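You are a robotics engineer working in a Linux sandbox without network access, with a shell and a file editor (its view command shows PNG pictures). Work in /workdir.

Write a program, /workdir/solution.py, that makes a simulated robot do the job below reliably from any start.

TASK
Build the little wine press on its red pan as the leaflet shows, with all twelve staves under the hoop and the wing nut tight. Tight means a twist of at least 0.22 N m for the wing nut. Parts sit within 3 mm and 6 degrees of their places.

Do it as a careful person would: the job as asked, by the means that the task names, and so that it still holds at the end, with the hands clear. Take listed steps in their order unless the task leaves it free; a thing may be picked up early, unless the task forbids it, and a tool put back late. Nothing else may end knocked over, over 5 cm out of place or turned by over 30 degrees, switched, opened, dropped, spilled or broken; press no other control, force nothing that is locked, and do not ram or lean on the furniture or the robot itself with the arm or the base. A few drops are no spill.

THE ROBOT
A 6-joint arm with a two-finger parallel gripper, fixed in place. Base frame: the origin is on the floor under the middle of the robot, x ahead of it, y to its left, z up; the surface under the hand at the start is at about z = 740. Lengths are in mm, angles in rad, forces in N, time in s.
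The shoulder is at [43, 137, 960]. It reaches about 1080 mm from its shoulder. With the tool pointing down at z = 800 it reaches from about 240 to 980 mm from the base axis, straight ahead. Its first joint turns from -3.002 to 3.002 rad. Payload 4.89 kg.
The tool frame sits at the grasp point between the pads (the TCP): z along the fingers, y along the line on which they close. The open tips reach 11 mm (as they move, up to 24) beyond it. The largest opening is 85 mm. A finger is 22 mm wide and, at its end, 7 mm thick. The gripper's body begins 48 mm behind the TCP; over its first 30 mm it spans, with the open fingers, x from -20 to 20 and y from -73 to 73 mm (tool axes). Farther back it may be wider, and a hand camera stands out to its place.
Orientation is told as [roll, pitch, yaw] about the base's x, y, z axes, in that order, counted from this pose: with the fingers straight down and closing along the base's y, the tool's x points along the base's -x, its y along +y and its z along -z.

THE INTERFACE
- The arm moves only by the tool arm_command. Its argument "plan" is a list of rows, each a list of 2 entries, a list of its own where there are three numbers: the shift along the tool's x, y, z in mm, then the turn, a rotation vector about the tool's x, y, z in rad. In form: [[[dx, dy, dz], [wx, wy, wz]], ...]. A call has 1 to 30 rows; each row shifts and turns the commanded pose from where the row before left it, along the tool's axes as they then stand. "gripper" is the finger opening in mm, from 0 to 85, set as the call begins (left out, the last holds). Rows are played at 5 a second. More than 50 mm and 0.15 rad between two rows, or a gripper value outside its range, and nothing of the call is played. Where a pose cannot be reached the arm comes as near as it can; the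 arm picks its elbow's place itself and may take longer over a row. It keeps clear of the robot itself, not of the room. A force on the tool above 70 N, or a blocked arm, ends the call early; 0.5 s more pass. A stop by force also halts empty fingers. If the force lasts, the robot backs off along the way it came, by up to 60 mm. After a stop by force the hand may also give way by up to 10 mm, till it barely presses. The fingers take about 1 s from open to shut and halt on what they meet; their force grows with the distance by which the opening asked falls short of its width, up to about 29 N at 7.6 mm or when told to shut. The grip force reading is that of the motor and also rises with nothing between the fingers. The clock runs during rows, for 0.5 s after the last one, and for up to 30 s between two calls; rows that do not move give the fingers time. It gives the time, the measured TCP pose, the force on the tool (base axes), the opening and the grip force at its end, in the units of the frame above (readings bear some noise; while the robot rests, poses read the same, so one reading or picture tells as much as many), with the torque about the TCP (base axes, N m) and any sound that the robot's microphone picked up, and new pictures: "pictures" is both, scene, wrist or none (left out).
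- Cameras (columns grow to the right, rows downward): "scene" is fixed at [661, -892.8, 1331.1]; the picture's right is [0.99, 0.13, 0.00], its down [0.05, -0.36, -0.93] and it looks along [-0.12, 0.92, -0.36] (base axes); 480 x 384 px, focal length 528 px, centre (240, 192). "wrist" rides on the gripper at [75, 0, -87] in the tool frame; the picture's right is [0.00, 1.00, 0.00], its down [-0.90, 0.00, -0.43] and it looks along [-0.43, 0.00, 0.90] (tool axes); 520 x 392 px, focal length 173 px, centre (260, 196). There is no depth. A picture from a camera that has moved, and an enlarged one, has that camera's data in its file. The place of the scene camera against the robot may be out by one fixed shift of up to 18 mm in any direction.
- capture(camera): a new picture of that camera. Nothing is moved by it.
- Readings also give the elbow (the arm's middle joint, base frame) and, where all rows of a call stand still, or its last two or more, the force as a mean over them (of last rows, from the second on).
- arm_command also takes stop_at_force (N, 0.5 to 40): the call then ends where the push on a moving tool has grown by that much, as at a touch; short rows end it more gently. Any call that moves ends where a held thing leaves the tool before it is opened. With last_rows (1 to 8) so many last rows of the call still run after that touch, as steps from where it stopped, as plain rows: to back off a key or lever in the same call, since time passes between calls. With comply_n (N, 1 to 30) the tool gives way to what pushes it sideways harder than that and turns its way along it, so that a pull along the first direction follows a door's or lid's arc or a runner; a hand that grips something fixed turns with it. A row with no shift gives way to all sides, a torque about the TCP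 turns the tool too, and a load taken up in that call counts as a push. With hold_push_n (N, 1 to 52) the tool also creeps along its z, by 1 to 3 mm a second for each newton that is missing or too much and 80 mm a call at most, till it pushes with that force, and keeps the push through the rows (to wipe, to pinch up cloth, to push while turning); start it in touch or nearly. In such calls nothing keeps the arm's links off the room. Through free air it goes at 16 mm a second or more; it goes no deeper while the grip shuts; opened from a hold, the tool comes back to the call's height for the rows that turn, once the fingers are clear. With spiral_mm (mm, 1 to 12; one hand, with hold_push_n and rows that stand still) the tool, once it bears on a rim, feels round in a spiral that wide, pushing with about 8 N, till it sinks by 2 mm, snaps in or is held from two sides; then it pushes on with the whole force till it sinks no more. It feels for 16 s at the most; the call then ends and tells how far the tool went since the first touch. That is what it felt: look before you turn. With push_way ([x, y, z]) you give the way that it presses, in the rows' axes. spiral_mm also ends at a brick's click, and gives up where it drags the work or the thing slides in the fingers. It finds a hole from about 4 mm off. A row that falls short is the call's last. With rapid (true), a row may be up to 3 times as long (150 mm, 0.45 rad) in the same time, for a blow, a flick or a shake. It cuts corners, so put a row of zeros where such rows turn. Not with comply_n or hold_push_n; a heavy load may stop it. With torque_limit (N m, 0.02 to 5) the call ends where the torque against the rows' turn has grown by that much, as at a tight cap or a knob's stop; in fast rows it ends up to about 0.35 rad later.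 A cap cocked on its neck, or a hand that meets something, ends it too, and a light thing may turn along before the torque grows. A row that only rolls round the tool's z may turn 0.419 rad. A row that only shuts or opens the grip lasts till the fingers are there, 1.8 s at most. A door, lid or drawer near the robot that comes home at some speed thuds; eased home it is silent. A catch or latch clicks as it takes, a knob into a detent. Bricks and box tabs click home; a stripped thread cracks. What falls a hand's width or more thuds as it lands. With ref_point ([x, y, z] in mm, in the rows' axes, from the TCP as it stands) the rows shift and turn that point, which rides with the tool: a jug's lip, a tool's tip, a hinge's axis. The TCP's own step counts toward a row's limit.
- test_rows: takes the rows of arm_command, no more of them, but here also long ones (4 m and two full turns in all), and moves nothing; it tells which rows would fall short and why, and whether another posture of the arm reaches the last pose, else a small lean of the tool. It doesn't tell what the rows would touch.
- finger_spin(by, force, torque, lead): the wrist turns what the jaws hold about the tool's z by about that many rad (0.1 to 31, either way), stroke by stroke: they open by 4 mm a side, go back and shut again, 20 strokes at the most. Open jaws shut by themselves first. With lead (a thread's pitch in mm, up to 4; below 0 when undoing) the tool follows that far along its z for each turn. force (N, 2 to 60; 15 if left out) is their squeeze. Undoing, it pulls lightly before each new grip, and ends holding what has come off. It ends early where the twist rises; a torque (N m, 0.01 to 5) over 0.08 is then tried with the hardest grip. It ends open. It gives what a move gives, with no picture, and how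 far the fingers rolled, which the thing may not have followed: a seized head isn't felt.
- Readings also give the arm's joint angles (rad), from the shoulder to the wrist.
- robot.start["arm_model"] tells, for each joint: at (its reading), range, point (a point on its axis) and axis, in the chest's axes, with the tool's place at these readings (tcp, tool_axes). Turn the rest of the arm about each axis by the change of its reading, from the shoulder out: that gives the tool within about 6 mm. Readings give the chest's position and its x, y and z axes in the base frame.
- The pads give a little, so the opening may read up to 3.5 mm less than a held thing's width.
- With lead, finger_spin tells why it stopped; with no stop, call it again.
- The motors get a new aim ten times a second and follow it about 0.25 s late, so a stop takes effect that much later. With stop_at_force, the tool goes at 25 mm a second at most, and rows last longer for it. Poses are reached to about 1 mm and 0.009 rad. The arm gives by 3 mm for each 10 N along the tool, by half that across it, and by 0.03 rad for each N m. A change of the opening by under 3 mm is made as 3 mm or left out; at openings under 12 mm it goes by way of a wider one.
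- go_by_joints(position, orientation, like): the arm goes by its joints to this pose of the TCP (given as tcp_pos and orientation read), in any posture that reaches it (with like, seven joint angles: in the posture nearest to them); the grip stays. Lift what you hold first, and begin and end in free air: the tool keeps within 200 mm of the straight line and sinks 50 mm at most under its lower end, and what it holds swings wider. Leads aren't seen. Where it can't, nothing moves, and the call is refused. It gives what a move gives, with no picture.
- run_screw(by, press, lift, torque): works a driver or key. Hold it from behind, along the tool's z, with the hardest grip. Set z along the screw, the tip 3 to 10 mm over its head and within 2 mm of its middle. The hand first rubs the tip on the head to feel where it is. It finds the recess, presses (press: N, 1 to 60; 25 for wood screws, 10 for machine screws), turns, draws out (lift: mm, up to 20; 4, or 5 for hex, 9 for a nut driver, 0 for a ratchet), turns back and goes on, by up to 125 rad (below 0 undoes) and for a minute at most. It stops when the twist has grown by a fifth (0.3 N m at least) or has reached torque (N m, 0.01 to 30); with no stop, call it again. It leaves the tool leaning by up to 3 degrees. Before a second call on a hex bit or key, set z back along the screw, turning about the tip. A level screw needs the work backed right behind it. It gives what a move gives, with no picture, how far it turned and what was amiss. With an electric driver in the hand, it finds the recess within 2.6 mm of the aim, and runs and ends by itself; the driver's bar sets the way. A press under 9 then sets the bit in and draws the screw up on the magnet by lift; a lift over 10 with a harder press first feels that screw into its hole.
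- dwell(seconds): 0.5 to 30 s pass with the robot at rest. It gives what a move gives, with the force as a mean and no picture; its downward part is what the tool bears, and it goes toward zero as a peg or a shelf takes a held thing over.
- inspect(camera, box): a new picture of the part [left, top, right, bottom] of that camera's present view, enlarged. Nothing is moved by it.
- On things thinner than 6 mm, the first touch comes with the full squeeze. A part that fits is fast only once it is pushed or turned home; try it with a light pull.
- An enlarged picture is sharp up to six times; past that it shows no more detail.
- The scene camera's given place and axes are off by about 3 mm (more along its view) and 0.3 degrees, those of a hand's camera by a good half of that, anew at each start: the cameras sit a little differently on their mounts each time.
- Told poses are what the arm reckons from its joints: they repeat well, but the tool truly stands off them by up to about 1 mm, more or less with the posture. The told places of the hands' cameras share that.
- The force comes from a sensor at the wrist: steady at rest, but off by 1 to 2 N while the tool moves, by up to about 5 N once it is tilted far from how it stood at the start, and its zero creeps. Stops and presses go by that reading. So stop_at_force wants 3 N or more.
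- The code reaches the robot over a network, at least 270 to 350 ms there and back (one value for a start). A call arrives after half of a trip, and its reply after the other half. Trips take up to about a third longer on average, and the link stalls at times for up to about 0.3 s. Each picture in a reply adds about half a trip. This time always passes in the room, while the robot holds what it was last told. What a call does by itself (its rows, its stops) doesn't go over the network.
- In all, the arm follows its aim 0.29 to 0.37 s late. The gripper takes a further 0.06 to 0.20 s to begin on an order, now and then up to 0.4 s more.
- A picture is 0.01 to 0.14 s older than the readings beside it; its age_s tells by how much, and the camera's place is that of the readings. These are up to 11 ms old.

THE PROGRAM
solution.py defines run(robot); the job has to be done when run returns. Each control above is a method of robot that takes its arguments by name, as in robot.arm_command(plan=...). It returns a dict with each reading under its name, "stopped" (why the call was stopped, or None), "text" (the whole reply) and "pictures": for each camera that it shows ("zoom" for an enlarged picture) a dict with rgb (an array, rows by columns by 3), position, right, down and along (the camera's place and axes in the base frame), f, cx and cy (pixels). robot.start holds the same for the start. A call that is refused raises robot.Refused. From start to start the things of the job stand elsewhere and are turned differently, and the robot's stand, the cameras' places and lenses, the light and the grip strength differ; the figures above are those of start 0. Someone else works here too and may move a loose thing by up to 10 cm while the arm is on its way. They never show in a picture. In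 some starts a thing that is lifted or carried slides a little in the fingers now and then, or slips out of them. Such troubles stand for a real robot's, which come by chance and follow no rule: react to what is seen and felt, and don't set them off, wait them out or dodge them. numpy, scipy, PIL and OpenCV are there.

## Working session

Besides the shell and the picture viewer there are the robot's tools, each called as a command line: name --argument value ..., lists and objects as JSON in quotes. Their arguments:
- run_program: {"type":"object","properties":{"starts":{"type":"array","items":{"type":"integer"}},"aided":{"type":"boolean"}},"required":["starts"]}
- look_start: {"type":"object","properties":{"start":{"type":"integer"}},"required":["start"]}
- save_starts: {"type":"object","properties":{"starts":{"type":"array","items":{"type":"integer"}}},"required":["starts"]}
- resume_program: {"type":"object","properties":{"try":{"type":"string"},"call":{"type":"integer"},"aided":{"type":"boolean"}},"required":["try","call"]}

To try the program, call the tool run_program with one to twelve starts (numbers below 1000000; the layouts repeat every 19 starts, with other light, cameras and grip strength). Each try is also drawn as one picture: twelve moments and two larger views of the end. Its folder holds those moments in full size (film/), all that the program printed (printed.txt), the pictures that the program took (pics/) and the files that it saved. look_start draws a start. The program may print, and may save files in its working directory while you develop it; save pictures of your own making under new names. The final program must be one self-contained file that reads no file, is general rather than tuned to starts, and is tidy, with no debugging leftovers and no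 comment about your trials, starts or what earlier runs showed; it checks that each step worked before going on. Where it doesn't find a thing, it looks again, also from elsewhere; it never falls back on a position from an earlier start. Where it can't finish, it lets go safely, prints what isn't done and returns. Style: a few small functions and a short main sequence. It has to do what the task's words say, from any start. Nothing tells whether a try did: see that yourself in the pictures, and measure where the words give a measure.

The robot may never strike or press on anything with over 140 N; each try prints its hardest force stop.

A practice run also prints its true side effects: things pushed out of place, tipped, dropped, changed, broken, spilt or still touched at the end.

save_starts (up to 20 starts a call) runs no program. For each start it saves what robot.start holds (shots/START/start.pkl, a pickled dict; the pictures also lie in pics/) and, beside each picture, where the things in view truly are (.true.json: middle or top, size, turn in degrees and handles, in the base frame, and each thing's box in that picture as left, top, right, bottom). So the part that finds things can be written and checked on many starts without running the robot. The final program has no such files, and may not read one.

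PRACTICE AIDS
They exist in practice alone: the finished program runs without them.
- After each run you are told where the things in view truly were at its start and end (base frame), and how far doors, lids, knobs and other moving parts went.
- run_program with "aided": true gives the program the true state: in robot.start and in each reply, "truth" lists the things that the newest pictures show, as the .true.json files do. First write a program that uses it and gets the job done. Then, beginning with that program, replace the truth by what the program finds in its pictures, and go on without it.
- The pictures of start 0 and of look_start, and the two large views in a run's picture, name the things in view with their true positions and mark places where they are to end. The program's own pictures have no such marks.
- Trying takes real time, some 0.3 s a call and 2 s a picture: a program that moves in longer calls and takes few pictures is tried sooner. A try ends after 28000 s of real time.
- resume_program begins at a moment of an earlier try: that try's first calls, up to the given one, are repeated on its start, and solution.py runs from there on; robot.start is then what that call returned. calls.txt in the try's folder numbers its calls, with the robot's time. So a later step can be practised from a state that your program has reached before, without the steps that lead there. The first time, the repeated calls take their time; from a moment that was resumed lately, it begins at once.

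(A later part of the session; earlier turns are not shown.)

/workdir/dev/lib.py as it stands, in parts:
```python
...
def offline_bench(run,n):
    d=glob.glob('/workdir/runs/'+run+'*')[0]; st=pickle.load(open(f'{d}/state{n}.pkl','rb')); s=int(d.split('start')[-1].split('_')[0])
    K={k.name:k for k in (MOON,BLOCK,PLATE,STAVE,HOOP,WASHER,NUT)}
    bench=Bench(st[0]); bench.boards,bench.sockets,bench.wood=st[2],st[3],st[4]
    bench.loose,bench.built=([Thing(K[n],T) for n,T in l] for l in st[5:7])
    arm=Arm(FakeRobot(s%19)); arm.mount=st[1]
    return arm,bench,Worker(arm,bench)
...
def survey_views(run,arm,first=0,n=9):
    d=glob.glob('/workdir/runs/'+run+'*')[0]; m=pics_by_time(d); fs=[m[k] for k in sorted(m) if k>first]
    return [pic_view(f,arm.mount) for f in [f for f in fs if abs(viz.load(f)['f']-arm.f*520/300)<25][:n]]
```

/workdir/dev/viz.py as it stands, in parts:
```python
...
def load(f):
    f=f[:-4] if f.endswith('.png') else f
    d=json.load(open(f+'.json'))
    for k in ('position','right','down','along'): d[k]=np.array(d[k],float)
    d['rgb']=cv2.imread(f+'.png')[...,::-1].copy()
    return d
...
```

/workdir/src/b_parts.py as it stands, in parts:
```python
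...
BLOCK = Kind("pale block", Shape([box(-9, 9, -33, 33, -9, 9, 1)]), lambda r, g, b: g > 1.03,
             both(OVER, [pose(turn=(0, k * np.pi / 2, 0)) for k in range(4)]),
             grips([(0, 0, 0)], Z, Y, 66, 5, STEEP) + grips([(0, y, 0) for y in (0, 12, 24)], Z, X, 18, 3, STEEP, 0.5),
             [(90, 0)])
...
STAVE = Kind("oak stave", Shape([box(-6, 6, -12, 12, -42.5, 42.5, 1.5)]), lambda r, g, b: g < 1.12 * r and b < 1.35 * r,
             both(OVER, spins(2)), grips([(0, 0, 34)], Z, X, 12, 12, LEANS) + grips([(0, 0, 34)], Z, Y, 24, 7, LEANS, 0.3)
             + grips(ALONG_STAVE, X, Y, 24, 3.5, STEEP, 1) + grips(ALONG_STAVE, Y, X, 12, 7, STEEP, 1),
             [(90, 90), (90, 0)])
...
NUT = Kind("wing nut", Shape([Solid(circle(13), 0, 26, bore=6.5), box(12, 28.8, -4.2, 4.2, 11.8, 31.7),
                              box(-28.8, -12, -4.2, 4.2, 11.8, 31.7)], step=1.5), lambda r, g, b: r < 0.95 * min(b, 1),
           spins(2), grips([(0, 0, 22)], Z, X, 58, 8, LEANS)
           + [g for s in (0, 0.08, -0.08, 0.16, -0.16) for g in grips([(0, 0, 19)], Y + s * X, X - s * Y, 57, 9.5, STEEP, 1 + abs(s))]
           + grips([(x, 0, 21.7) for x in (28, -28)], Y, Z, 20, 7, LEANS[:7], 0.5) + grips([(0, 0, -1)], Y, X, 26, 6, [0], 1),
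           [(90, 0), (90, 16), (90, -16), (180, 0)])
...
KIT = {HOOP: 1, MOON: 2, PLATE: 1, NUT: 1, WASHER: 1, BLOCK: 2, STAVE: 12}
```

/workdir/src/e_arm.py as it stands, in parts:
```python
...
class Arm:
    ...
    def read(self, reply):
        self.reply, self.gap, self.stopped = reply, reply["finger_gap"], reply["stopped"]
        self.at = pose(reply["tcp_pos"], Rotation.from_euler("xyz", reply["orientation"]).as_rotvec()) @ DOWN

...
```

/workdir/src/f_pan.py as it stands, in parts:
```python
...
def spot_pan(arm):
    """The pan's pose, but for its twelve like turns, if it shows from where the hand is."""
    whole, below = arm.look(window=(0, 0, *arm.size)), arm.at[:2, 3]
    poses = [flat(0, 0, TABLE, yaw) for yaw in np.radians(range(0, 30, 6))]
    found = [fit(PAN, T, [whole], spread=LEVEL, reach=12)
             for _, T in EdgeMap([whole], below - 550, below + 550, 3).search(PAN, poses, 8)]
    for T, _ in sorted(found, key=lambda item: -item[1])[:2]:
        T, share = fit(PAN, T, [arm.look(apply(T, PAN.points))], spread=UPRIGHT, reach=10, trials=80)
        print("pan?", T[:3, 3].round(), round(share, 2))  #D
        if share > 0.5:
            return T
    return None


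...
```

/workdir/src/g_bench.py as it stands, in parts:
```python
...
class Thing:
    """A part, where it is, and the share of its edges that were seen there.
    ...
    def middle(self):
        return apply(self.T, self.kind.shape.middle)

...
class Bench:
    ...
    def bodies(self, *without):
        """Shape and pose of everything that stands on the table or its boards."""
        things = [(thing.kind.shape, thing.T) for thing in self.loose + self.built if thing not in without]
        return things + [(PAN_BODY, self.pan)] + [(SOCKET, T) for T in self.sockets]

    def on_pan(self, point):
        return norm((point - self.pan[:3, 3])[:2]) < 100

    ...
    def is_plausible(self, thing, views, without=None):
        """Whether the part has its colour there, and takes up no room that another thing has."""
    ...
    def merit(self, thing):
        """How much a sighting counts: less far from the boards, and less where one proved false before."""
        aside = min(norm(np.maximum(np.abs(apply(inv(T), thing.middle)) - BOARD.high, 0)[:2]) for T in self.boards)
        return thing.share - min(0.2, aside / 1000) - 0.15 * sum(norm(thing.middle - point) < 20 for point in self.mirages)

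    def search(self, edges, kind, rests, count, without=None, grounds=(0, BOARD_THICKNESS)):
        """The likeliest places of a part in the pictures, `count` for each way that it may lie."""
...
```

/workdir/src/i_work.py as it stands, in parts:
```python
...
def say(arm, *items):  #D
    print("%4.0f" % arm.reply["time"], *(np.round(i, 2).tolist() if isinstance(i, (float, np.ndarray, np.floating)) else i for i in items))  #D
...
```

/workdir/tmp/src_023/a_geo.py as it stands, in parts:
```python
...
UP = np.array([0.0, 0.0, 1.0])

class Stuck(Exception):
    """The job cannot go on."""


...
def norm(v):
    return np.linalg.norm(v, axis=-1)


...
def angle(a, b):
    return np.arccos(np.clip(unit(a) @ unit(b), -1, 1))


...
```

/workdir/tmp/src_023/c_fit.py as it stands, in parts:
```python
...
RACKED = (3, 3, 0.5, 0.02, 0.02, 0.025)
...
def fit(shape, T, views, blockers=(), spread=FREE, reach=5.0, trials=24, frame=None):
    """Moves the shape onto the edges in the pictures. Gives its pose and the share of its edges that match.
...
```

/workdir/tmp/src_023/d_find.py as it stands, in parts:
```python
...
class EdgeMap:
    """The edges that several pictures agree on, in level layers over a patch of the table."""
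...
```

```bash
cd /workdir && cat src/g_bench.py src/h_plan.py
```

```text
# ---------------------------------------------------------------- what stands on the table

class Thing:
    """A part, where it is, and the share of its edges that were seen there.

    `cramped` tells that the fingers lacked room round it; `failed` are poses of the tool that did not get hold of it.
    """

    def __init__(self, kind, T, share=1.0):
        self.kind, self.T, self.share, self.cramped, self.failed = kind, T, share, False, []

    @property
    def middle(self):
        return apply(self.T, self.kind.shape.middle)

    @property
    def points(self):
        return apply(self.T, self.kind.shape.points)


class Bench:
    """The pan, the boards and sockets that the parts come on, the loose parts, and those that are in place.

    `mirages` are places where a part seemed to be, but a closer look showed none.
    """

    def __init__(self, pan):
        self.pan, self.table, self.wood = pan, pan[2, 3], None
        self.boards, self.sockets, self.loose, self.built, self.mirages = [], [], [], [], []

    def bodies(self, *without):
        """Shape and pose of everything that stands on the table or its boards."""
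        things = [(thing.kind.shape, thing.T) for thing in self.loose + self.built if thing not in without]
        return things + [(PAN_BODY, self.pan)] + [(SOCKET, T) for T in self.sockets]

    def on_pan(self, point):
        return norm((point - self.pan[:3, 3])[:2]) < 100

    def move_pan(self, pan):
        for thing in self.built:
            thing.T = pan @ inv(self.pan) @ thing.T
        self.pan = pan

    def leeway(self, thing):
        """How far a part may be from where it is thought to be: a stave in its socket has little play."""
        return RACKED if any(norm(T[:3, 3] - thing.middle) < 6 for T in self.sockets) else SETTLED

    def is_plausible(self, thing, views, without=None):
        """Whether the part has its colour there, and takes up no room that another thing has."""
        shape = thing.kind.shape
        core = apply(thing.T, shape.points - 2 * unit(shape.first + shape.second))
        for other, T in self.bodies(without):
            apart = norm(thing.middle - apply(T, other.middle))
            if other is shape and apart < 15 or apart < 200 and other.holds(apply(inv(T), core)).mean() > 0.22:
                return False
        return thing.kind.tint(*(colour_of(shape, thing.T, views, self.bodies(without)) + 1) / self.wood)

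    def merit(self, thing):
        """How much a sighting counts: less far from the boards, and less where one proved false before."""
        aside = min(norm(np.maximum(np.abs(apply(inv(T), thing.middle)) - BOARD.high, 0)[:2]) for T in self.boards)
        return thing.share - min(0.2, aside / 1000) - 0.15 * sum(norm(thing.middle - point) < 20 for point in self.mirages)

    def search(self, edges, kind, rests, count, without=None, grounds=(0, BOARD_THICKNESS)):
        """The likeliest places of a part in the pictures, `count` for each way that it may lie."""
        relief, found = Relief(self, without), []

        def is_possible(thing):
            stands = relief.room(thing.points, 3) < 8 and thing.points[:, 2].min() > self.table - 8
            return stands and self.is_plausible(thing, edges.views, without)

        for rest in rests:
            peaks = edges.search(kind.shape, kind.lying(self.table + np.array(grounds), rest), 12 * count)
            for thing in itertools.islice(filter(is_possible, (Thing(kind, T) for _, T in peaks)), count):
                found.append(Thing(kind, *fit(kind.shape, thing.T, edges.views, self.bodies(without), SETTLED, 9)))
        return list(filter(is_possible, found))

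    def find_boards(self, views):
        """Notes the board with the staves' sockets, and the other one."""
        edges = EdgeMap(views, self.pan[:2, 3] - 650, self.pan[:2, 3] + 650, 4)
        peaks = edges.search(BOARD, [flat(0, 0, self.table, yaw) for yaw in np.arange(0, np.pi, 0.03)], 12)
        fits = [(score, *fit(BOARD, T, views, (), LEVEL, 8)) for score, T in peaks]
        boards = [T for _, T, _ in sorted(fits, key=lambda item: -item[0] - item[2]) if norm((T - self.pan)[:2, 3]) > 180]
        racks = [fit(RACK, T, views, (), LEVEL, 8) for T in both(boards, spins(2)) + self.boards[:1]]
        rack = max(racks, key=lambda item: item[1])[0]
        self.boards = [rack] + [T for T in boards if norm(T[:3, 3] - rack[:3, 3]) > 260][:1]
        self.sockets = [rack @ pose((x, y, 52.5)) for x, y in RACK_PLACES]
        print("boards", [T[:2, 3].round().tolist() for T in self.boards], np.sort([r[1] for r in racks])[-3:].round(2))  #D

    def find_parts(self, views, thorough):
        """Notes all the parts that are not yet built in."""
        racked = [Thing(STAVE, T) for T in self.sockets]
        self.loose = [thing for thing in self.loose if self.on_pan(thing.middle)] + racked
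        shares = [fit(STAVE.shape, thing.T, views, self.bodies(thing), RACKED, 3)[1] for thing in racked]
        print("racked", np.round(np.sort(shares), 2).tolist())  #D
        for thing, share in zip(racked, shares):
            if share < 0.38:
                self.loose.remove(thing)
        edges = EdgeMap(views, self.pan[:2, 3] - 650, self.pan[:2, 3] + 650, 2)
        for kind, count in KIT.items():
            count -= sum(thing.kind is kind for thing in self.loose + self.built)
            if count > 0:
                found = self.search(edges, kind, kind.rests if thorough or kind is NUT else kind.rests[:1], 3 + 3 * count)
                found.sort(key=self.merit, reverse=True)
                self.loose += itertools.islice((thing for thing in found if self.is_plausible(thing, views)), count)
                print(kind.name, [round(float(self.merit(t)), 2) for t in found if t in self.loose or self.is_plausible(t, views)][:count + 1], end="; ")  #D
        print()  #D


class Relief:
    """How high things stand over the table, in cells of 1 mm, as they are and grown sideways by some margins."""

    def __init__(self, bench, *without):
        self.low, self.maps = bench.pan[:2, 3] - 800, {0: np.full((1600, 1600), bench.table, np.float32)}
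        bodies = bench.bodies(*without) + [(BOARD, T) for T in bench.boards]
        solids = [(apply(T, np.vstack([s.low, s.high])), s, T) for shape, T in bodies for s in shape.solids]
        for corners, solid, T in sorted(solids, key=lambda item: item[0][:, 2].max()):
            outlines = [cv2.convexHull(self.cells(corners))]
            if solid.bore > 20:
                outlines.append(self.cells(apply(T, at_height(circle(solid.bore), 0))))
            cv2.fillPoly(self.maps[0], outlines, float(corners[:, 2].max()))

    def cells(self, points):
        return np.int32(np.clip(np.round(points[:, :2] - self.low), 0, 1599))

    def room(self, points, margin):
        """How far the points could sink before one comes within the margin of something."""
        if margin not in self.maps:
            self.maps[margin] = cv2.dilate(self.maps[0], np.ones((2 * margin + 1,) * 2, np.uint8))
        x, y = self.cells(points).T
        return np.min(points[:, 2] - self.maps[margin][y, x])

    def free_spots(self):
        """Two places on the boards, far apart, that are well clear of everything and rather near to the pan."""
        free = np.abs(self.maps[0] - self.maps[0].min() - BOARD_THICKNESS) < 1
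        rows, columns = np.indices(free.shape)
        score = np.minimum(cv2.distanceTransform(np.uint8(free), cv2.DIST_L2, 5), 85) - 0.02 * np.hypot(rows - 800, columns - 800)
        for _ in range(2):
            cell = np.unravel_index(np.argmax(score), score.shape)
            score[np.hypot(rows - cell[0], columns - cell[1]) < 300] = -np.inf
            yield np.r_[self.low + cell[::-1], self.maps[0][cell]]


# ---------------------------------------------------------------- choosing grips

SLACK = 5.0
BALL = 70 * unit(np.array([p for p in itertools.product((-2, -1, 0, 1, 2), repeat=3) if p[2] <= 0 and 2 in np.abs(p)], float))


@functools.lru_cache(None)
def hand_points(*gaps):
    """Points over the hand's surface at these openings; all but the fingertips keep some room round them."""
    points = []
    for gap in gaps:
        for x0, x1, y0, y1, z0, z1 in hand_boxes(gap):
            room, step = (0, 4) if z1 > fingertip(gap) - 10 else (3, 9)
            axes = [np.linspace(a - room, b + room, int((b - a) / step) + 2) for a, b in ((x0, x1), (y0, y1), (z0, z1))]
            grid = np.stack(np.meshgrid(*axes), -1).reshape(-1, 3)
            points.append(grid[np.any((grid == grid.min(0)) | (grid == grid.max(0)), 1)])
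    return np.vstack(points)


def link_points(reach, T):
    return (reach.links(T)[:, None] + BALL).reshape(-1, 3)


def way_in(T):
    """The direction nearest to straight down in which open jaws can go over a part."""
    return unit(T[2, 1] * T[:3, 1] - UP)


def pose_cost(reach, relief, T, gaps, bound):
    """How awkward and how cramped a pose of the hand is; infinite where it cannot be taken."""
    cost = 0.5 * angle(T[:3, 2], -UP)
    if cost > min(bound, 0.62) or not (reach.allows(T) and reach.allows(moved(T, 45 * UP))):
        return np.inf
    cost += 0.02 * reach.roll(T) ** 2 + max(0.0, -T[:2, 2] @ unit((T[:3, 3] - reach.shoulder)[:2]) - 0.4)
    points = apply(T, hand_points(*gaps))
    if cost > bound or relief.room(points, 1) < 0.7 or relief.room(link_points(reach, T), 12) < 10:
        return np.inf
    if relief.room(points - 25 * way_in(T), 1) < 0.7:
        return np.inf
    return cost + sum(price for margin, price in ((3, 0.5), (6, 0.2), (12, 0.05)) if relief.room(points, margin) < 0.7)


class Plan:
    """A grip with the tool's pose on the part, the part's pose as the grip sees it, and the same where it goes."""

    def __init__(self, cost, grip, start, goal, final):
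        self.cost, self.grip, self.start, self.goal, self.final = cost, grip, start, goal, final
        self.tool = start @ grip.tool


def likeness(A, B):
    """How alike two poses of the tool are as grips, from 0 to 1."""
    return np.exp(-norm((A - B)[:3, 3]) / 30 - 2 * norm(np.cross(A[:3, 1], B[:3, 1])) - 2 * angle(A[:3, 2], B[:3, 2]))


def choose(reach, relief, thing, goals, final=True):
    """The best plan for bringing a part to one of the goals, or None."""
    def cheapest(poses, grip, gaps, bound):
        best = (np.inf, None)
        for T in poses:
            tool = T @ grip.tool
            cost = pose_cost(reach, relief, tool, gaps, min(bound, best[0])) + sum(likeness(tool, other) for other in thing.failed)
            best = min(best, (cost, T), key=lambda item: item[0])
        return best

    best, starts, ends = None, both([thing.T], thing.kind.twins), both(goals, thing.kind.twins)
    for grip in thing.kind.grips:
        bound = (best.cost if best else 9.0) - grip.cost
        first, start = cheapest(starts, grip, (grip.width, min(OPEN, grip.width + 2 * SLACK)), bound)
        second, goal = cheapest(ends if first < bound else [], grip, (grip.width, grip.width + SLACK), bound - first)
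        if first + second < bound:
            best = Plan(grip.cost + first + second, grip, start, goal, final)
    return best
```

```bash
cd /workdir && cat src/i_work.py
```

```text
# ---------------------------------------------------------------- handling parts

def say(arm, *items):  #D
    print("%4.0f" % arm.reply["time"], *(np.round(i, 2).tolist() if isinstance(i, (float, np.ndarray, np.floating)) else i for i in items))  #D
def offset(A, B):  #D
    return np.r_[(inv(A) @ B)[:3, 3], np.degrees(turn_of(inv(A) @ B))].round(1).tolist()  #D
ONE_VIEW = (5, 5, 1, 0.03, 0.03, 0.3)
SLID = (0.3, 0.3, 3, 0.005, 0.005, 0.005)
SWUNG = (3, 1.5, 4, 0.08, 0.12, 0.02)
NEARLY = (1.5, 1.5, 0.5, 1e-4, 1e-4, 0.01)
SEATED = (2, 2, 0.7, 0.01, 0.01, 0.1)
THREADED = (0.5, 0.5, 2, 0.005, 0.005, 0.3)
TILTS = [pose(turn=turn) for turn in ((0.3, 0, 0), (-0.3, 0, 0), (0, 0.3, 0), (0, -0.3, 0), (0.7, 0, 0))]
NUT_START, NUT_SEAT, PITCH, TWIST = 120.5, 110.0, 1.9, 0.42


class Worker:
    """Finds, takes and sets down parts."""

    def __init__(self, arm, bench):
        self.arm, self.bench = arm, bench
        self.surveys, self.stale = [], True
        self.load = self.held = self.width = None

    def travel(self, goal, **options):
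        """Goes up, over everything on the way, and down to the goal."""
        arm, relief = self.arm, Relief(self.bench, self.load)
        body = hand_points(round(arm.gap), round(options.get("gripper", arm.gap)))
        if self.load:
            body = np.vstack([body, apply(self.held, self.load.kind.shape.points)])
        path = [arm.aim] + arm.reach.between(arm.aim, goal)
        needs = []
        for T in path:
            points = np.vstack([apply(T, body), link_points(arm.reach, T)])
            needs.append(T[2, 3] - min(0, relief.room(points, 25) - 20, points[:, 2].min() - self.bench.table - 65))
        needs = ndimage.maximum_filter1d(needs, 3)
        heights = np.minimum(np.maximum.accumulate(needs), np.maximum.accumulate(needs[::-1])[::-1])
        path = [arm.reach.tool_pose(np.r_[T[:2, 3], z], T[:3, 2], arm.reach.roll(T)) for T, z in zip(path, heights)]
        if not arm.follow(path + [goal], **options):
            raise Mishap(f"the arm did not get there ({arm.stopped})")

    def rise(self):
        arm = self.arm
        arm.line(arm.reach.tool_pose(np.r_[arm.aim[:2, 3], TABLE + HIGH], arm.aim[:3, 2], arm.reach.roll(arm.aim)), 40)

    def sweep(self):
        """Pictures of the table on both sides of the pan, each time from other places."""
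        arm, pan, count, views = self.arm, self.bench.pan, len(self.surveys), []
        radius, azimuth = norm((pan[:3, 3] - arm.reach.shoulder)[:2]), azimuth_of(arm, pan)
        self.rise()
        for k in range(-4 - (count > 0), 5 + (count > 0)):
            outward = (60, 220)[(k + count) % 2] - 50 * (count // 2 % 3)
            arm.follow(arm.reach.between(arm.aim, around(arm, radius + outward, azimuth + 0.2 * k)))
            views.append(arm.look(window=AHEAD))
        return views

    def take_stock(self):
        """Looks the table over and notes what is on it."""
        bench, views = self.bench, self.sweep()
        share = share_of(PAN, bench.pan, views, [(thing.kind.shape, thing.T) for thing in bench.built])
        say(self.arm, "stock", share)  #D
        if share < 0.35:
            bench.move_pan(find_pan(self.arm))
        ring = apply(bench.pan, at_height(circle(135, 60), 0))
        bench.wood = np.median([c for v in views for c in v.colours(v.project(ring)[0][None])[0][v.shows(ring)]], 0)
        bench.find_boards(views)
        bench.find_parts(views, thorough=bool(self.surveys))
        self.surveys.append(views)
        self.stale = False

    def look_at(self, middle, radius, side, roll=0.0):
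        """A picture of what lies round a point, with the TCP set off from it by `side` (tool axes)."""
        arm = self.arm
        T = arm.reach.tool_pose(middle - side[2] * UP, -UP, roll)
        self.travel(arm.reach.tool_pose(middle + T[:3, :3] @ side, T[:3, 2], roll), gripper=OPEN)
        return arm.look(spread_round(middle, radius))

    def examine(self, thing, roll, views=()):
        """Looks at a part from aside and brings its pose up to date. Gives the picture, or None if it is not there."""
        shape, blockers = thing.kind.shape, self.bench.bodies(thing)
        if angle(self.arm.reach.leaning(thing.middle + 60 * UP, -UP), -UP) > 0.6:
            return None
        view = self.look_at(thing.middle, shape.radius + 15, (-80, 40, -150), roll)
        spread = np.minimum(self.bench.leeway(thing), SETTLED if views else ONE_VIEW)
        T = fit(shape, thing.T, [view, *views], blockers, spread, 6, 60)[0]
        share = fit(shape, T, [view], blockers, NEARLY, 2)[1]
        say(self.arm, "seen", thing.kind.name, share, offset(thing.T, T))  #D
        if share < 0.6:
            return None
        thing.T = T
        return view

    def find_again(self, thing):
        """Looks for a part round where it last was, for choice where the table has changed. Gives a close picture."""
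        bench, kind, last = self.bench, thing.kind, thing.middle
        middle = np.r_[last[:2], bench.table]
        views = [self.look_at(middle, 230, (x - 75, y, -330)) for x, y in ((110, -80), (110, 80), (0, 110), (0, -110))]
        edges = EdgeMap(views, middle[:2] - 220, middle[:2] + 220, 2)

        def novelty(guess):
            return bench.merit(guess) - 0.7 * (norm(guess.middle - last) > 25) * share_of(kind.shape, guess.T, self.surveys[0])

        for rests, grounds, count in ((kind.rests, (0, 10, 26), 4), (kind.rests + both(TILTS, kind.rests), (0, 10, 35, 50, 65, 85), 2)):
            found = [guess for guess in bench.search(edges, kind, rests, count, thing, grounds) if guess.share > 0.4]
            found.sort(key=novelty, reverse=True)
            say(self.arm, "candidates", [(round(float(t.share), 2), round(float(novelty(t)), 2), t.middle.round().tolist()) for t in found[:3]])  #D
            for guess in found[:2]:
                thing.T = guess.T
                view = self.examine(thing, 0.0, views)
                if view:
                    return view
                bench.mirages.append(guess.middle)
        bench.mirages.append(last)
        bench.loose.remove(thing)
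        self.stale = True
        raise Mishap("it is not near where it was")

    def spare_places(self, thing):
        """Lists of places where a part can be set aside: in a socket, upright, and in the other ways that it can lie."""
        bench, kind = self.bench, thing.kind
        if kind is STAVE:
            yield [T for T in bench.sockets if all(norm(T[:3, 3] - other.middle) > 20 for other in bench.loose)]
        for rest, (x, y, z) in itertools.product(kind.rests, Relief(bench).free_spots()):
            yield [moved(T, (x, y, 0)) for T in resting(kind.shape, rest, z, np.radians(range(0, 360, 30)))]

    def plan_for(self, thing, goals, without=()):
        """A plan that brings the part to one of the goals if it stands upright, or else to a spare place."""
        reach, relief = self.arm.reach, Relief(self.bench, thing, *without)
        upright = max(T[2, 2] for T in both([thing.T], thing.kind.twins)) > 0.8
        spares = (choose(reach, relief, thing, places, final=False) for places in self.spare_places(thing))
        return upright and choose(reach, relief, thing, goals) or next(filter(None, spares), None)

    def approach(self, thing, plan, views):
        """Brings the open fingers over the part and looks at it once more. False if it lies otherwise than planned."""
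        arm, bench, shape = self.arm, self.bench, thing.kind.shape
        say(arm, "plan", plan.final, plan.cost, "width", plan.grip.width, "tilts", [round(np.degrees(angle(T[:3, 2], -UP))) for T in (plan.tool, plan.goal @ plan.grip.tool)])  #D
        self.travel(moved(plan.tool, -45 * way_in(plan.tool)), gripper=min(OPEN, plan.grip.width + 2 * SLACK))
        views.append(arm.look(thing.points))
        T = fit(shape, plan.start, views, bench.bodies(thing), bench.leeway(thing), 3, 60)[0]
        share = share_of(shape, T, views[-1:], bench.bodies(thing))
        say(arm, "last", share, offset(plan.start, T))  #D
        if share < 0.55:
            raise Mishap("it is no longer there")
        thing.T = T
        return angle(T[2, :3], plan.start[2, :3]) < 0.05 and norm((T - plan.start)[:3, 3]) < 3

    def pick(self, thing, goals):
        """Takes the part. Gives the plan for it."""
        plan = self.plan_for(thing, goals)
        views = [self.examine(thing, self.arm.reach.roll(plan.tool) if plan else 0.0) or self.find_again(thing)]
        for last in (False, False, True):
            plan = self.plan_for(thing, goals)
            thing.cramped = not plan
            if not plan:
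                raise Mishap("the fingers find no room round it")
            try:
                if self.approach(thing, plan, views) or last:
                    self.grasp(thing, plan.grip)
                    return plan
            except Mishap:
                thing.failed.append(plan.tool)
                raise

    def grasp(self, thing, grip):
        arm, tool = self.arm, thing.T @ grip.tool
        arm.line(moved(tool, -30 * way_in(tool)))
        arm.line(tool, 8, stop_at_force=8)
        if norm((arm.at - tool)[:3, 3]) > 3:
            say(arm, "touched", offset(tool, arm.at))  #D
            raise Mishap("the fingers met something")
        arm.jaws(0)
        self.load, self.width = thing, grip.width
        self.held = pose((inv(arm.at) @ tool)[:3, 3] * [1, 0, 1]) @ inv(grip.tool)
        say(arm, "grip", arm.gap, offset(tool, arm.at))  #D
        if not (self.holds() and arm.line(moved(tool, 25 * UP), 10, stop_at_force=14)):
            self.let_go()
            raise Mishap("it does not come away in the fingers")

    def holds(self):
        return self.load is not None and -6 < self.arm.gap - self.width < 1.5

    def line_up(self, goal):
        """The tool's pose that brings the held part to the goal, by what one picture shows of both."""
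        arm, bench, shape = self.arm, self.bench, self.load.kind.shape
        guide, T = min([(PAN, bench.pan)] + [(SOCKET, T) for T in bench.sockets], key=lambda g: norm((g[1] - goal)[:2, 3]))
        guided = guide is PAN and bench.on_pan(goal[:3, 3]) or norm((T - goal)[:3, 3]) < 1
        view = arm.look(np.vstack([apply(arm.at @ self.held, shape.points), *[apply(T, guide.points)] * int(guided)]))
        frame = arm.at.copy()
        frame[:3, 0], frame[:3, 2] = np.cross(frame[:3, 1], way_in(frame)), way_in(frame)
        slid = fit(shape, arm.at @ self.held, [view], bench.bodies(self.load), SLID, 5, 60, frame)
        swung = fit(shape, slid[0], [view], bench.bodies(self.load), SWUNG, 12, 60, frame)
        part, share = swung if swung[1] > slid[1] + 0.15 else slid
        say(arm, "held", slid[1], swung[1], "gap", arm.gap, offset(np.eye(4), inv(arm.at) @ part @ inv(self.held)))  #D
        if share < 0.4 or not self.holds():
            raise Mishap("it does not sit in the fingers as it should")
        self.held = inv(arm.at) @ part
        if guided:
            seen, share = fit(guide, T, [view], [(t.kind.shape, t.T) for t in bench.built] + [(shape, part)], NEARLY, 3)
            say(arm, "guide", share, offset(T, seen))  #D
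            if share < 0.45:
                self.stale = True
                raise Mishap("its place has moved")
            goal = seen @ inv(T) @ goal
        return goal @ inv(self.held)

    def lower(self, goal):
        """Lowers the held part till it bears at the goal; where it lands on a rim, it feels its way in."""
        arm, bench = self.arm, self.bench
        lowest = apply(goal, self.load.kind.shape.points)[:, 2].min()
        height = bench.table + (SPINDLE_TOP + 8 if bench.on_pan(goal[:3, 3]) else 45) - lowest
        for _ in range(3):
            self.travel(moved(goal @ inv(self.held), height * UP))
            tool = self.line_up(goal)
            arm.line(moved(tool, height * UP))
            arm.line(moved(tool, -5 * UP), 5, stop_at_force=6)
            say(arm, "down", (arm.at - tool)[:3, 3], arm.reply["ft_force"], bool(arm.stopped))  #D
            for feel in ({}, {"spiral_mm": 3}):
                if (arm.at - tool)[2, 3] > 5:
                    arm.send([arm.aim] * 12, hold_push_n=8, push_way=(-arm.aim[2, :3]).tolist(), **feel)
                    arm.aim = arm.at
                    say(arm, "spiral" if feel else "push", (arm.at - tool)[:3, 3], arm.reply["ft_force"], str(arm.stopped)[:50])  #D
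            if (arm.at - tool)[2, 3] < 5:
                return
        raise Mishap("it does not go into its place")

    def let_go(self):
        arm = self.arm
        self.load.T, self.load = arm.at @ self.held, None
        arm.jaws(max(arm.gap, self.width) + SLACK + 1.5)
        arm.line(moved(arm.aim, -45 * way_in(arm.aim)), 10)

    def free_hand(self):
        """Sets down on a free spot, as it hangs, what the hand still holds after a mishap."""
        arm = self.arm
        if self.load:
            arm.send([arm.aim] * 3)
            if arm.gap > 4:
                points = apply(arm.at @ self.held, self.load.kind.shape.points)
                spot = next(Relief(self.bench, self.load).free_spots())
                tool = moved(arm.at, spot - [*points[:, :2].mean(0), points[:, 2].min()])
                self.travel(arm.reach.tool_pose(tool[:3, 3] + 40 * UP, tool[:3, 2], arm.reach.roll(arm.at)))
                arm.line(moved(arm.aim, -60 * UP), 5, stop_at_force=6)
            self.let_go()

    def is_placed(self, thing, goal):
        """Whether a picture shows the part at the goal."""
        shape, view = thing.kind.shape, self.arm.look(thing.points)
        thing.T, share = fit(shape, moved(goal, (*(thing.T - goal)[:2, 3], 0)), [view], self.bench.bodies(thing), SEATED, 3)
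        miss = inv(goal) @ thing.T
        say(self.arm, "lies", share, offset(goal, thing.T))  #D
        turned = norm(turn_of(miss)) > 0.08 and thing.kind in (MOON, BLOCK, STAVE)
        return share > 0.55 and norm(miss[:3, 3]) < 2.3 and not turned

    def next_part(self, kind):
        """The loose part of this kind that is nearest to the pan, if any has room round it."""
        found = [thing for thing in self.bench.loose if thing.kind is kind]
        if not found:
            self.stale = True
            raise Mishap("none was found")
        return min(found, key=lambda thing: (thing.cramped, norm(thing.middle - self.bench.pan[:3, 3])))

    def bring(self, thing, goals):
        """Takes the part to one of the goals, or first to a spare place. True once it is at a goal."""
        plan = self.pick(thing, goals)
        self.lower(plan.goal)
        self.let_go()
        return plan.final and self.is_placed(thing, plan.goal)

    def make_room(self, thing, goals):
        """Sets aside a neighbour that keeps the fingers from the part."""
        others = sorted(self.bench.loose, key=lambda other: norm(other.middle - thing.middle))
        for count in range(1, 5):
            if self.plan_for(thing, goals, others[:count]):
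                return count > 1 and self.bring(others[count - 1], [])

    def install(self, kind, places):
        """Brings a part of this kind to one of these places on the pan."""
        bench, thing, mishaps = self.bench, None, 0
        for _ in range(16):
            try:
                self.free_hand()
                if self.stale:
                    self.take_stock()
                thing = thing if thing in bench.loose and not thing.cramped else self.next_part(kind)
                if thing.cramped:
                    self.make_room(thing, both([bench.pan], places))
                if self.bring(thing, both([bench.pan], places)):
                    bench.loose.remove(thing)
                    return bench.built.append(thing)
            except Mishap as mishap:
                print(f"{kind.name}: {mishap}; trying again")
                mishaps += 1
                self.stale |= mishaps % 4 == 0
        raise Stuck(f"the {kind.name} could not be put in its place")

    def turn_nut(self, nut):
        """Takes the wing nut by its hub, turns it on by up to half a turn and lets go. Gives the twist that it took."""
        arm, roll = self.arm, self.arm.reach.roll
        tool = min(both(both([nut.T], NUT.twins), [HUB_GRIP.tool]), key=lambda T: abs(roll(T) + 1.2))
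        if not arm.follow(arm.reach.between(arm.aim, tool), gripper=68.0):
            raise Stuck("the fingers met something beside the wing nut")
        zero = arm.reply["moment"][2]
        arm.jaws(0)
        start, turns = arm.aim, np.linspace(0, min(np.pi, 2.2 - roll(tool)), 30)[1:]
        bears = not arm.follow([start @ flat(0, 0, PITCH * turn / (2 * np.pi), turn) for turn in turns], torque_limit=0.25)
        say(arm, "turn", roll(tool), roll(arm.at), arm.reply["moment"][2] - zero, arm.reply["ft_force"], arm.gap, bears)  #D
        for _ in range(24 * bears):
            if arm.reply["moment"][2] - zero < TWIST and roll(arm.aim) < 2.85:
                arm.send([arm.aim @ flat(0, 0, 0, 0.05)] * 3)
                say(arm, "more", roll(arm.at), arm.reply["moment"][2] - zero, arm.gap)  #D
        twist, nut.T = arm.reply["moment"][2] - zero, nut.T @ flat(0, 0, 0, roll(tool) - roll(arm.at))
        arm.jaws(68)
        return twist

    def tighten(self):
        """Screws the wing nut down till it is tight on the washer."""
        arm, bench, nut = self.arm, self.bench, self.bench.built[-1]
        self.travel(arm.reach.tool_pose(nut.middle + 60 * UP, -UP, arm.reach.roll(arm.aim)), gripper=68.0)
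        for _ in range(24):
            twist = self.turn_nut(nut)
            guess = flat(*bench.pan[:2, 3], nut.T[2, 3] - PITCH / 2, yaw_of(nut.T))
            view = arm.look(nut.points)
            fits = [fit(NUT.shape, guess @ flat(0, 0, 0, lag), [view], bench.bodies(nut), THREADED, 5, 40) for lag in (0, 0.3, 0.6)]
            nut.T, share = max(fits, key=lambda item: item[1])
            say(arm, "nut", share, offset(bench.pan, nut.T), offset(guess, nut.T)[-1])  #D
            nut.T = flat(*nut.T[:3, 3], yaw_of(nut.T))
            if twist >= TWIST:
                if nut.T[2, 3] - bench.table > NUT_SEAT + 3.5:
                    raise Stuck("the wing nut binds before it is down")
                return print(f"The wing nut is tight, at {twist:.2f} N m.")
        raise Stuck("the wing nut does not become tight")


# ---------------------------------------------------------------- the job

STEPS = ([(MOON, [flat(0, 0, FLOOR, yaw)]) for yaw in (0, np.pi)]
         + [(BLOCK, [flat(x, 0, FLOOR + 36.8)]) for x in (-27.2, 27.2)]
         + [(PLATE, [flat(0, 0, FLOOR + 45.8)])]
         + [(STAVE, [turn @ flat(POCKET_RADIUS, 0, FLOOR + 42.5)]) for turn in spins(12)]
         + [(HOOP, [flat(0, 0, 106)]), (WASHER, [flat(0, 0, 106)]), (NUT, both([flat(0, 0, NUT_START)], spins(12)[:6]))])


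def run(robot):
    arm, worker = Arm(robot), None
    to_do = [kind.name for kind, _ in STEPS] + ["tightening the wing nut"]
    try:
        worker = Worker(arm, Bench(find_pan(arm)))
        for kind, places in STEPS:
            save_state(worker)  #D
            worker.install(kind, places)
            to_do.pop(0)
        worker.tighten()
    except (Stuck, Mishap) as trouble:
        print(f"Stopped: {trouble}. Not done: {', '.join(to_do)}.")
    finally:
        for step in (worker.free_hand, worker.rise) if worker else ():
            with contextlib.suppress(Mishap):
                step()
```

```bash
cd /workdir && cat dev/lib.py dev/t_survey.py dev/x_state.py dev/mkres.py dev/x_r.py dev/build.sh dev/show.py; ls; ls tries 2>/dev/null | tail -30
```

```text
import sys,glob,pickle,json,time;sys.path.insert(0,'/workdir/dev')
import viz;from mont import mont
for _f in sorted(glob.glob('/workdir/src/*.py')): exec(compile(open(_f).read(),_f,'exec'))
def overlay(shape,T,v,bl=(),im=None,col=(0,255,0)):
    if im is None: im=cv2.resize(np.uint8(np.clip(v.image[...,::-1]*1.2,0,255)),None,fx=2,fy=2,interpolation=cv2.INTER_CUBIC)
    sh=visible_edges(shape,T,v,bl)
    for p in v.project(apply(T,shape.seen_from(apply(inv(T),v.camera[:3,3]),sh)[0]))[0]: cv2.circle(im,tuple(np.int32((p*2+0.5)*8)),10,col,-1,cv2.LINE_AA,3)
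    return im
def truth(s):
    return json.load(open(f'/workdir/shots/{s%19}/pics/000_scene.true.json'))['things']
def true_pan(s):
    t=truth(s)[0];y=np.radians(t['yaw']);return flat(t['centre'][0]-15*np.sin(y),t['centre'][1]+15*np.cos(y),740,y)
class FakeRobot:
    def __init__(s,n): s.start=pickle.load(open(f'/workdir/shots/{n}/start.pkl','rb'))
_CAM=None
def pic_view(f,mount=np.eye(4),gap=85):
    "view from a saved picture; the hand's pose comes from the start picture's camera seat"
    import os
    p=viz.load(f); v=View(p,np.eye(4))
    R=np.array([[0,1,0],[-0.9032,0,-0.4292],[-0.4292,0,0.9032]]).T
    C=np.eye(4);C[:3,:3]=Rotation.from_matrix(R).as_matrix();C[:3,3]=(75,0,-86.2)
    return View(p,mount,(hand_shape(gap),v.told@inv(C)))
def survey_data(d):
    "pan, views of a survey run"
    import os
    fs=sorted(glob.glob(d+'/pics/*zoom.png'))
    pan,mount=pickle.load(open(d+'/pan.pkl','rb'))
    cal=[pic_view(f) for f in fs[-18:-12]]
    pan,sh=fit(PAN,pan,cal,spread=UPRIGHT+SEAT,reach=8,trials=60); mount=inv(cal[0].told)@cal[0].camera
    vs=[pic_view(f,mount) for f in fs[-12:]]; wide=vs.pop(6)
    return pan,vs,wide
def ortho(vs,low,high,z=750,res=1.0):
    x,y=np.arange(low[0],high[0],res),np.arange(low[1],high[1],res)
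    P=np.dstack([*np.meshgrid(x,y),np.full((len(y),len(x)),z)]); out=np.zeros(P.shape,np.float32); best=np.full(P.shape[:2],1e9)
    for v in vs:
        px=v.project(P)[0]; d=norm(P[...,:2]-v.camera[:2,3]); ok=v.covers(px)&(v.colours(px,v.open)>.5)&(d<best)
        out[ok]=v.colours(px)[ok]; best[ok]=d[ok]
    return np.ascontiguousarray(np.uint8(np.clip(out[...,::-1],0,255)))
def pics_by_time(d):
    "robot time -> file, for the enlarged pictures of a run"
    ts=[float(l.split()[1]) for l in open(d+'/calls.txt') if 'inspect' in l]
    fs=sorted(glob.glob(d+'/pics/*zoom.png'),key=lambda f:int(f.split('/')[-1].split('_')[0]))
    return dict(zip(ts[len(ts)-len(fs):],fs)) if len(fs)<=len(ts) else None
def pic_at(d,t):
    m=pics_by_time(d); return m[min(m,key=lambda k:abs(k-t))]
def offline_bench(run,n):
    d=glob.glob('/workdir/runs/'+run+'*')[0]; st=pickle.load(open(f'{d}/state{n}.pkl','rb')); s=int(d.split('start')[-1].split('_')[0])
    K={k.name:k for k in (MOON,BLOCK,PLATE,STAVE,HOOP,WASHER,NUT)}
    bench=Bench(st[0]); bench.boards,bench.sockets,bench.wood=st[2],st[3],st[4]
    bench.loose,bench.built=([Thing(K[n],T) for n,T in l] for l in st[5:7])
    arm=Arm(FakeRobot(s%19)); arm.mount=st[1]
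    return arm,bench,Worker(arm,bench)
def run_views(run,ts,arm,gap=85):
    d=glob.glob('/workdir/runs/'+run+'*')[0]; return [pic_view(pic_at(d,t),arm.mount,gap) for t in ts]
def survey_views(run,arm,first=0,n=9):
    d=glob.glob('/workdir/runs/'+run+'*')[0]; m=pics_by_time(d); fs=[m[k] for k in sorted(m) if k>first]
    return [pic_view(f,arm.mount) for f in [f for f in fs if abs(viz.load(f)['f']-arm.f*520/300)<25][:n]]
exec(open('/workdir/dev/lib.py').read())
for d in sys.argv[1:]:
    d=glob.glob('/workdir/runs/'+d+'*')[0]; print(d); t0=time.time()
    if glob.glob(d+'/state0.pkl'):
        arm,b,w=offline_bench(d.split('/')[-1],0); m=pics_by_time(d); fs=[m[k] for k in sorted(m)]
        fs=[f for f in fs if abs(viz.load(f)['f']-300)<45][:9]; pan=b.pan; views=[pic_view(f,arm.mount) for f in fs]
    else:
        pan,views,wide=survey_data(d)
    bench=Bench(pan); ring=apply(pan,at_height(circle(135,60),0))
    bench.wood=np.median([c for v in views for c in v.colours(v.project(ring)[0][None])[0][v.shows(ring)]],0)
    bench.find_boards(views); bench.find_parts(views,False); print(len(views),round(time.time()-t0))
    print([(colour_of(STAVE.shape,t.T,views,bench.bodies(t))/bench.wood).round(2).tolist() for t in bench.loose[:3]])
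    print([(t.kind.name[:6],t.middle.round().astype(int).tolist(),round(np.degrees(angle(t.T[:3,2],UP)))) for t in bench.loose if t.kind is not STAVE])

import pickle
KINDS = {k.name: k for k in (MOON, BLOCK, PLATE, STAVE, HOOP, WASHER, NUT)}
def save_state(w):
    arm, bench = w.arm, w.bench
    pickle.dump((bench.pan, arm.mount, bench.boards, bench.sockets, bench.wood, [(t.kind.name,t.T) for t in bench.loose], [(t.kind.name,t.T) for t in bench.built]), open('state%d.pkl'%len(bench.built),'wb'))
    say(arm, "== step", len(bench.built))
def load_state(robot, data):
    st = pickle.loads(data)
    robot.start["arm_model"] = st[7]; 
    if "wrist" not in robot.start.get("pictures", {}):
        robot.start["pictures"] = robot.capture(camera="wrist")["pictures"]
    for k, v in st[8].items(): robot.start.setdefault(k, v)
    arm = Arm(robot); arm.mount = st[1]
    bench = Bench(st[0]); bench.boards, bench.sockets, bench.wood = st[2], st[3], st[4]
    bench.loose, bench.built = ([Thing(KINDS[n], T) for n, T in l] for l in st[5:7])
    w = Worker(arm, bench); w.stale = False; w.surveys = [[]]
    return arm, bench, w
"usage: mkres.py RUN stateN script.py -> solution.py with the state embedded"
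import sys,glob,pickle,subprocess
d=glob.glob('/workdir/runs/'+sys.argv[1]+'*')[0]; n=int(d.split('start')[-1].split('_')[0])
st=pickle.load(open(f'{d}/state{sys.argv[2]}.pkl','rb')); s0=pickle.load(open(f'/workdir/shots/{n%19}/start.pkl','rb'))
open('/workdir/tmp/state.py','w').write('\nSTATE = %r\n'%pickle.dumps(tuple(st)+(s0['arm_model'],{'chest position':s0['chest position']})))
subprocess.run(['/workdir/dev/build.sh','dev/x_state.py','tmp/state.py',sys.argv[3]])

def run(robot):
    arm, bench, w = load_state(robot, STATE)
    for kind, places in STEPS[len(bench.built):]:
        w.install(kind, places)
    w.tighten()
    w.rise()
#!/bin/sh
# usage: dev/build.sh [extra files]  -> solution.py
cd /workdir; cat src/*.py "$@" > solution.py; python3 -m py_compile solution.py && wc -l solution.py
exec(open('/workdir/dev/lib.py').read())
d=glob.glob('/workdir/runs/'+sys.argv[1]+'*')[0]
mont([pic_at(d,float(t)) for t in sys.argv[4:]],int(sys.argv[2]),float(sys.argv[3]))
__pycache__
dev
pics
runs
shots
solution.py
src
start0
tmp
```

```bash
cd /workdir && cat > dev/t_98.py <<'EOF'
exec(open('/workdir/dev/lib.py').read())
arm,b,w=offline_bench('029_start98',0)
views=survey_views('029_start98',arm)
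print(len(views))
print([(t.kind.name[:6],t.middle.round().astype(int).tolist(),round(np.degrees(angle(t.T[:3,2],UP)))) for t in b.loose if t.kind is not STAVE])
b.loose=[t for t in b.loose if t.kind is not BLOCK]
edges = EdgeMap(views, b.pan[:2, 3] - 650, b.pan[:2, 3] + 650, 2)
for n in (9,20,40):
    t0=time.time()
    f=b.search(edges,BLOCK,BLOCK.rests[:1],n)
    f.sort(key=b.merit,reverse=True)
    print(n,round(time.time()-t0,1),[(round(b.merit(t),2),t.middle.round().tolist()) for t in f[:4]])
EOF
python3 dev/t_98.py
```

```text
9
[('hoop', [734, 373, 758], 0), ('half-m', [703, 125, 765], 0), ('half-m', [592, 236, 765], 1), ('red pl', [916, 281, 759], 14), ('wing n', [758, 204, 765], 0), ('brass ', [800, 228, 754], 1), ('pale b', [208, 820, 748], 1), ('pale b', [225, 623, 747], 11)]
9 3.4 [(np.float64(0.86), [208.0, 820.0, 748.0]), (np.float64(0.31), [225.0, 623.0, 747.0]), (np.float64(0.3), [210.0, 637.0, 744.0])]
20 3.6 [(np.float64(0.86), [208.0, 820.0, 748.0]), (np.float64(0.31), [225.0, 623.0, 747.0]), (np.float64(0.3), [210.0, 637.0, 744.0]), (np.float64(0.24), [264.0, 664.0, 756.0])]
40 5.9 [(np.float64(0.86), [208.0, 820.0, 748.0]), (np.float64(0.78), [363.0, 905.0, 755.0]), (np.float64(0.52), [394.0, 546.0, 744.0]), (np.float64(0.43), [798.0, 433.0, 746.0])]
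```

```bash
cd /workdir && python3 - <<'EOF'
import re
p='src/g_bench.py'; s=open(p).read()
a=s.index('    def find_parts(self'); b=s.index('class Relief')
s=s[:a]+'''    def find_kind(self, edges, kind, count):
        """Notes the likeliest sightings of this many parts of a kind. Where one is poor, it searches more widely."""
        known = self.loose
        for rests, effort in ((kind.rests if kind is NUT else kind.rests[:1], 3 + 3 * count), (kind.rests, 40)):
            self.loose = list(known)
            found = sorted(self.search(edges, kind, rests, effort), key=self.merit, reverse=True)
            self.loose += itertools.islice((thing for thing in found if self.is_plausible(thing, edges.views)), count)
            note(kind.name, [round(float(self.merit(t)), 2) for t in found if t in self.loose or self.is_plausible(t, edges.views)][:count + 1])  #D
            if sum(self.merit(thing) > 0.58 for thing in self.loose[len(known):]) == count:
                return

    def find_parts(self, views):
        """Notes all the parts that are not yet built in."""
        racked = [Thing(STAVE, T) for T in self.sockets]
        self.loose = [thing for thing in self.loose if self.on_pan(thing.middle)] + racked
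        shares = [fit(STAVE.shape, thing.T, views, self.bodies(thing), RACKED, 3)[1] for thing in racked]
        note("racked", np.round(np.sort(shares), 2).tolist())  #D
        for thing, share in zip(racked, shares):
            if share < 0.38:
                self.loose.remove(thing)
        edges = EdgeMap(views, self.pan[:2, 3] - 650, self.pan[:2, 3] + 650, 2)
        for kind, count in KIT.items():
            count -= sum(thing.kind is kind for thing in self.loose + self.built)
            if count > 0:
                self.find_kind(edges, kind, count)


'''+s[b:]
s=s.replace('print("boards"','note("boards"')
open(p,'w').write(s)
p='src/f_pan.py'; s=open(p).read(); s=s.replace('print("pan','note("pan'); open(p,'w').write(s)
p='src/i_work.py'; s=open(p).read()
s=s.replace('bench.find_parts(views, thorough=bool(self.surveys))','bench.find_parts(views)')
s=s.replace('''    print("%4.0f" % arm.reply''','''    note("%4.0f" % arm.reply''')
s=s.replace('''                print(f"{kind.name}: {mishap}; trying again")
''','''                print(f"{kind.name}: {mishap}; trying again")
                say(self.arm, "MISHAP", str(mishap))  #D
''')
open(p,'w').write(s)
p='src/a_geo.py'; s=open(p).read()
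s=s.replace('''class Stuck(Exception):''','''def note(*items):  #D
    print(*items, file=open("log.txt", "a"))  #D
class Stuck(Exception):''')
open(p,'w').write(s)
EOF
sed -i 's/^def overlay/note=print\ndef overlay/' dev/lib.py
cat > dev/t_survey.py <<'EOF'
exec(open('/workdir/dev/lib.py').read())
note=lambda *a: print(*a,end='; ') if a[0] not in('racked','boards') else None
for d in sys.argv[1:]:
    d=glob.glob('/workdir/runs/'+d+'*')[0]; r=d.split('/')[-1]; t0=time.time()
    arm,b,w=offline_bench(r,0); views=survey_views(r,arm); print(r,int(r.split('start')[1])%19,end=' ')
    old=b.loose; b.loose=[]
    b.find_parts(views); print(len(views),round(time.time()-t0))
    for t in b.loose:
        if min(norm(t.middle-o.middle) for o in old if o.kind is t.kind)>5: print('   NEW',t.kind.name,t.middle.round(),t.share)
    st=list(pickle.load(open(d+'/state0.pkl','rb'))); st[5]=[(t.kind.name,t.T) for t in b.loose]; pickle.dump(tuple(st),open(d+'/state99.pkl','wb'))
EOF
(python3 dev/t_survey.py $(ls runs | grep ^029_start) > tmp/s1.txt 2>&1 &) ; python3 dev/t_survey.py $(ls runs | grep ^030_start) > tmp/s2.txt 2>&1; sleep 20; cat tmp/s1.txt tmp/s2.txt
```

```text
030_start105 10 hoop [0.87, 0.24]; half-moon board [0.72, 0.69, 0.28]; red plate [0.78, 0.05]; wing nut [0.67, 0.15]; brass washer [0.81, 0.49]; pale block [0.82, 0.75, 0.31]; 9 43
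030_start106 11 hoop [0.89, 0.19]; half-moon board [0.74, 0.72, 0.25]; red plate [0.8, 0.05]; wing nut [0.64, 0.3]; brass washer [0.86, 0.16]; pale block [0.91, 0.81, 0.25]; 9 40
030_start107 12 hoop [0.86, 0.21]; half-moon board [0.78, 0.67, 0.26]; red plate [0.76, 0.13]; wing nut [0.64, 0.26]; brass washer [0.85, 0.3]; pale block [0.89, 0.79, 0.27]; 9 42
030_start108 13 hoop [0.83, 0.03]; half-moon board [0.78, 0.7, 0.2]; red plate [0.72, 0.05]; wing nut [0.59, 0.22]; brass washer [0.81, 0.19]; pale block [0.84, 0.79, 0.26]; 9 63
030_start109 14 hoop [0.75]; half-moon board [0.62, 0.62, 0.18]; red plate [0.68, 0.07]; wing nut [0.52, 0.23]; wing nut [0.52, 0.38]; brass washer [0.72, 0.27]; pale block [0.7, 0.69, 0.44]; 9 99
030_start110 15 hoop [0.89, 0.19]; half-moon board [0.76, 0.75, 0.21]; red plate [0.82, 0.2]; wing nut [0.69, 0.22]; brass washer [0.48, 0.32]; brass washer [0.48, 0.44]; pale block [0.75, 0.75, 0.26]; 9 46
030_start111 16 hoop [0.83, 0.21]; half-moon board [0.7, 0.7, 0.22]; red plate [0.73, 0.03]; wing nut [0.65, 0.27]; brass washer [0.81, 0.22]; pale block [0.78, 0.71, 0.43]; 9 39
030_start112 17 hoop [0.81, 0.18]; half-moon board [0.68, 0.65, 0.2]; red plate [0.7, 0.01]; wing nut [0.64, 0.28]; brass washer [0.73, 0.37]; pale block [0.81, 0.8, 0.54]; 9 38
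030_start113 18 hoop [0.86, 0.19]; half-moon board [0.72, 0.67, 0.23]; red plate [0.76, 0.18]; wing nut [0.68, 0.31]; brass washer [0.8, 0.29]; pale block [0.85, 0.8, 0.29]; 9 42
```

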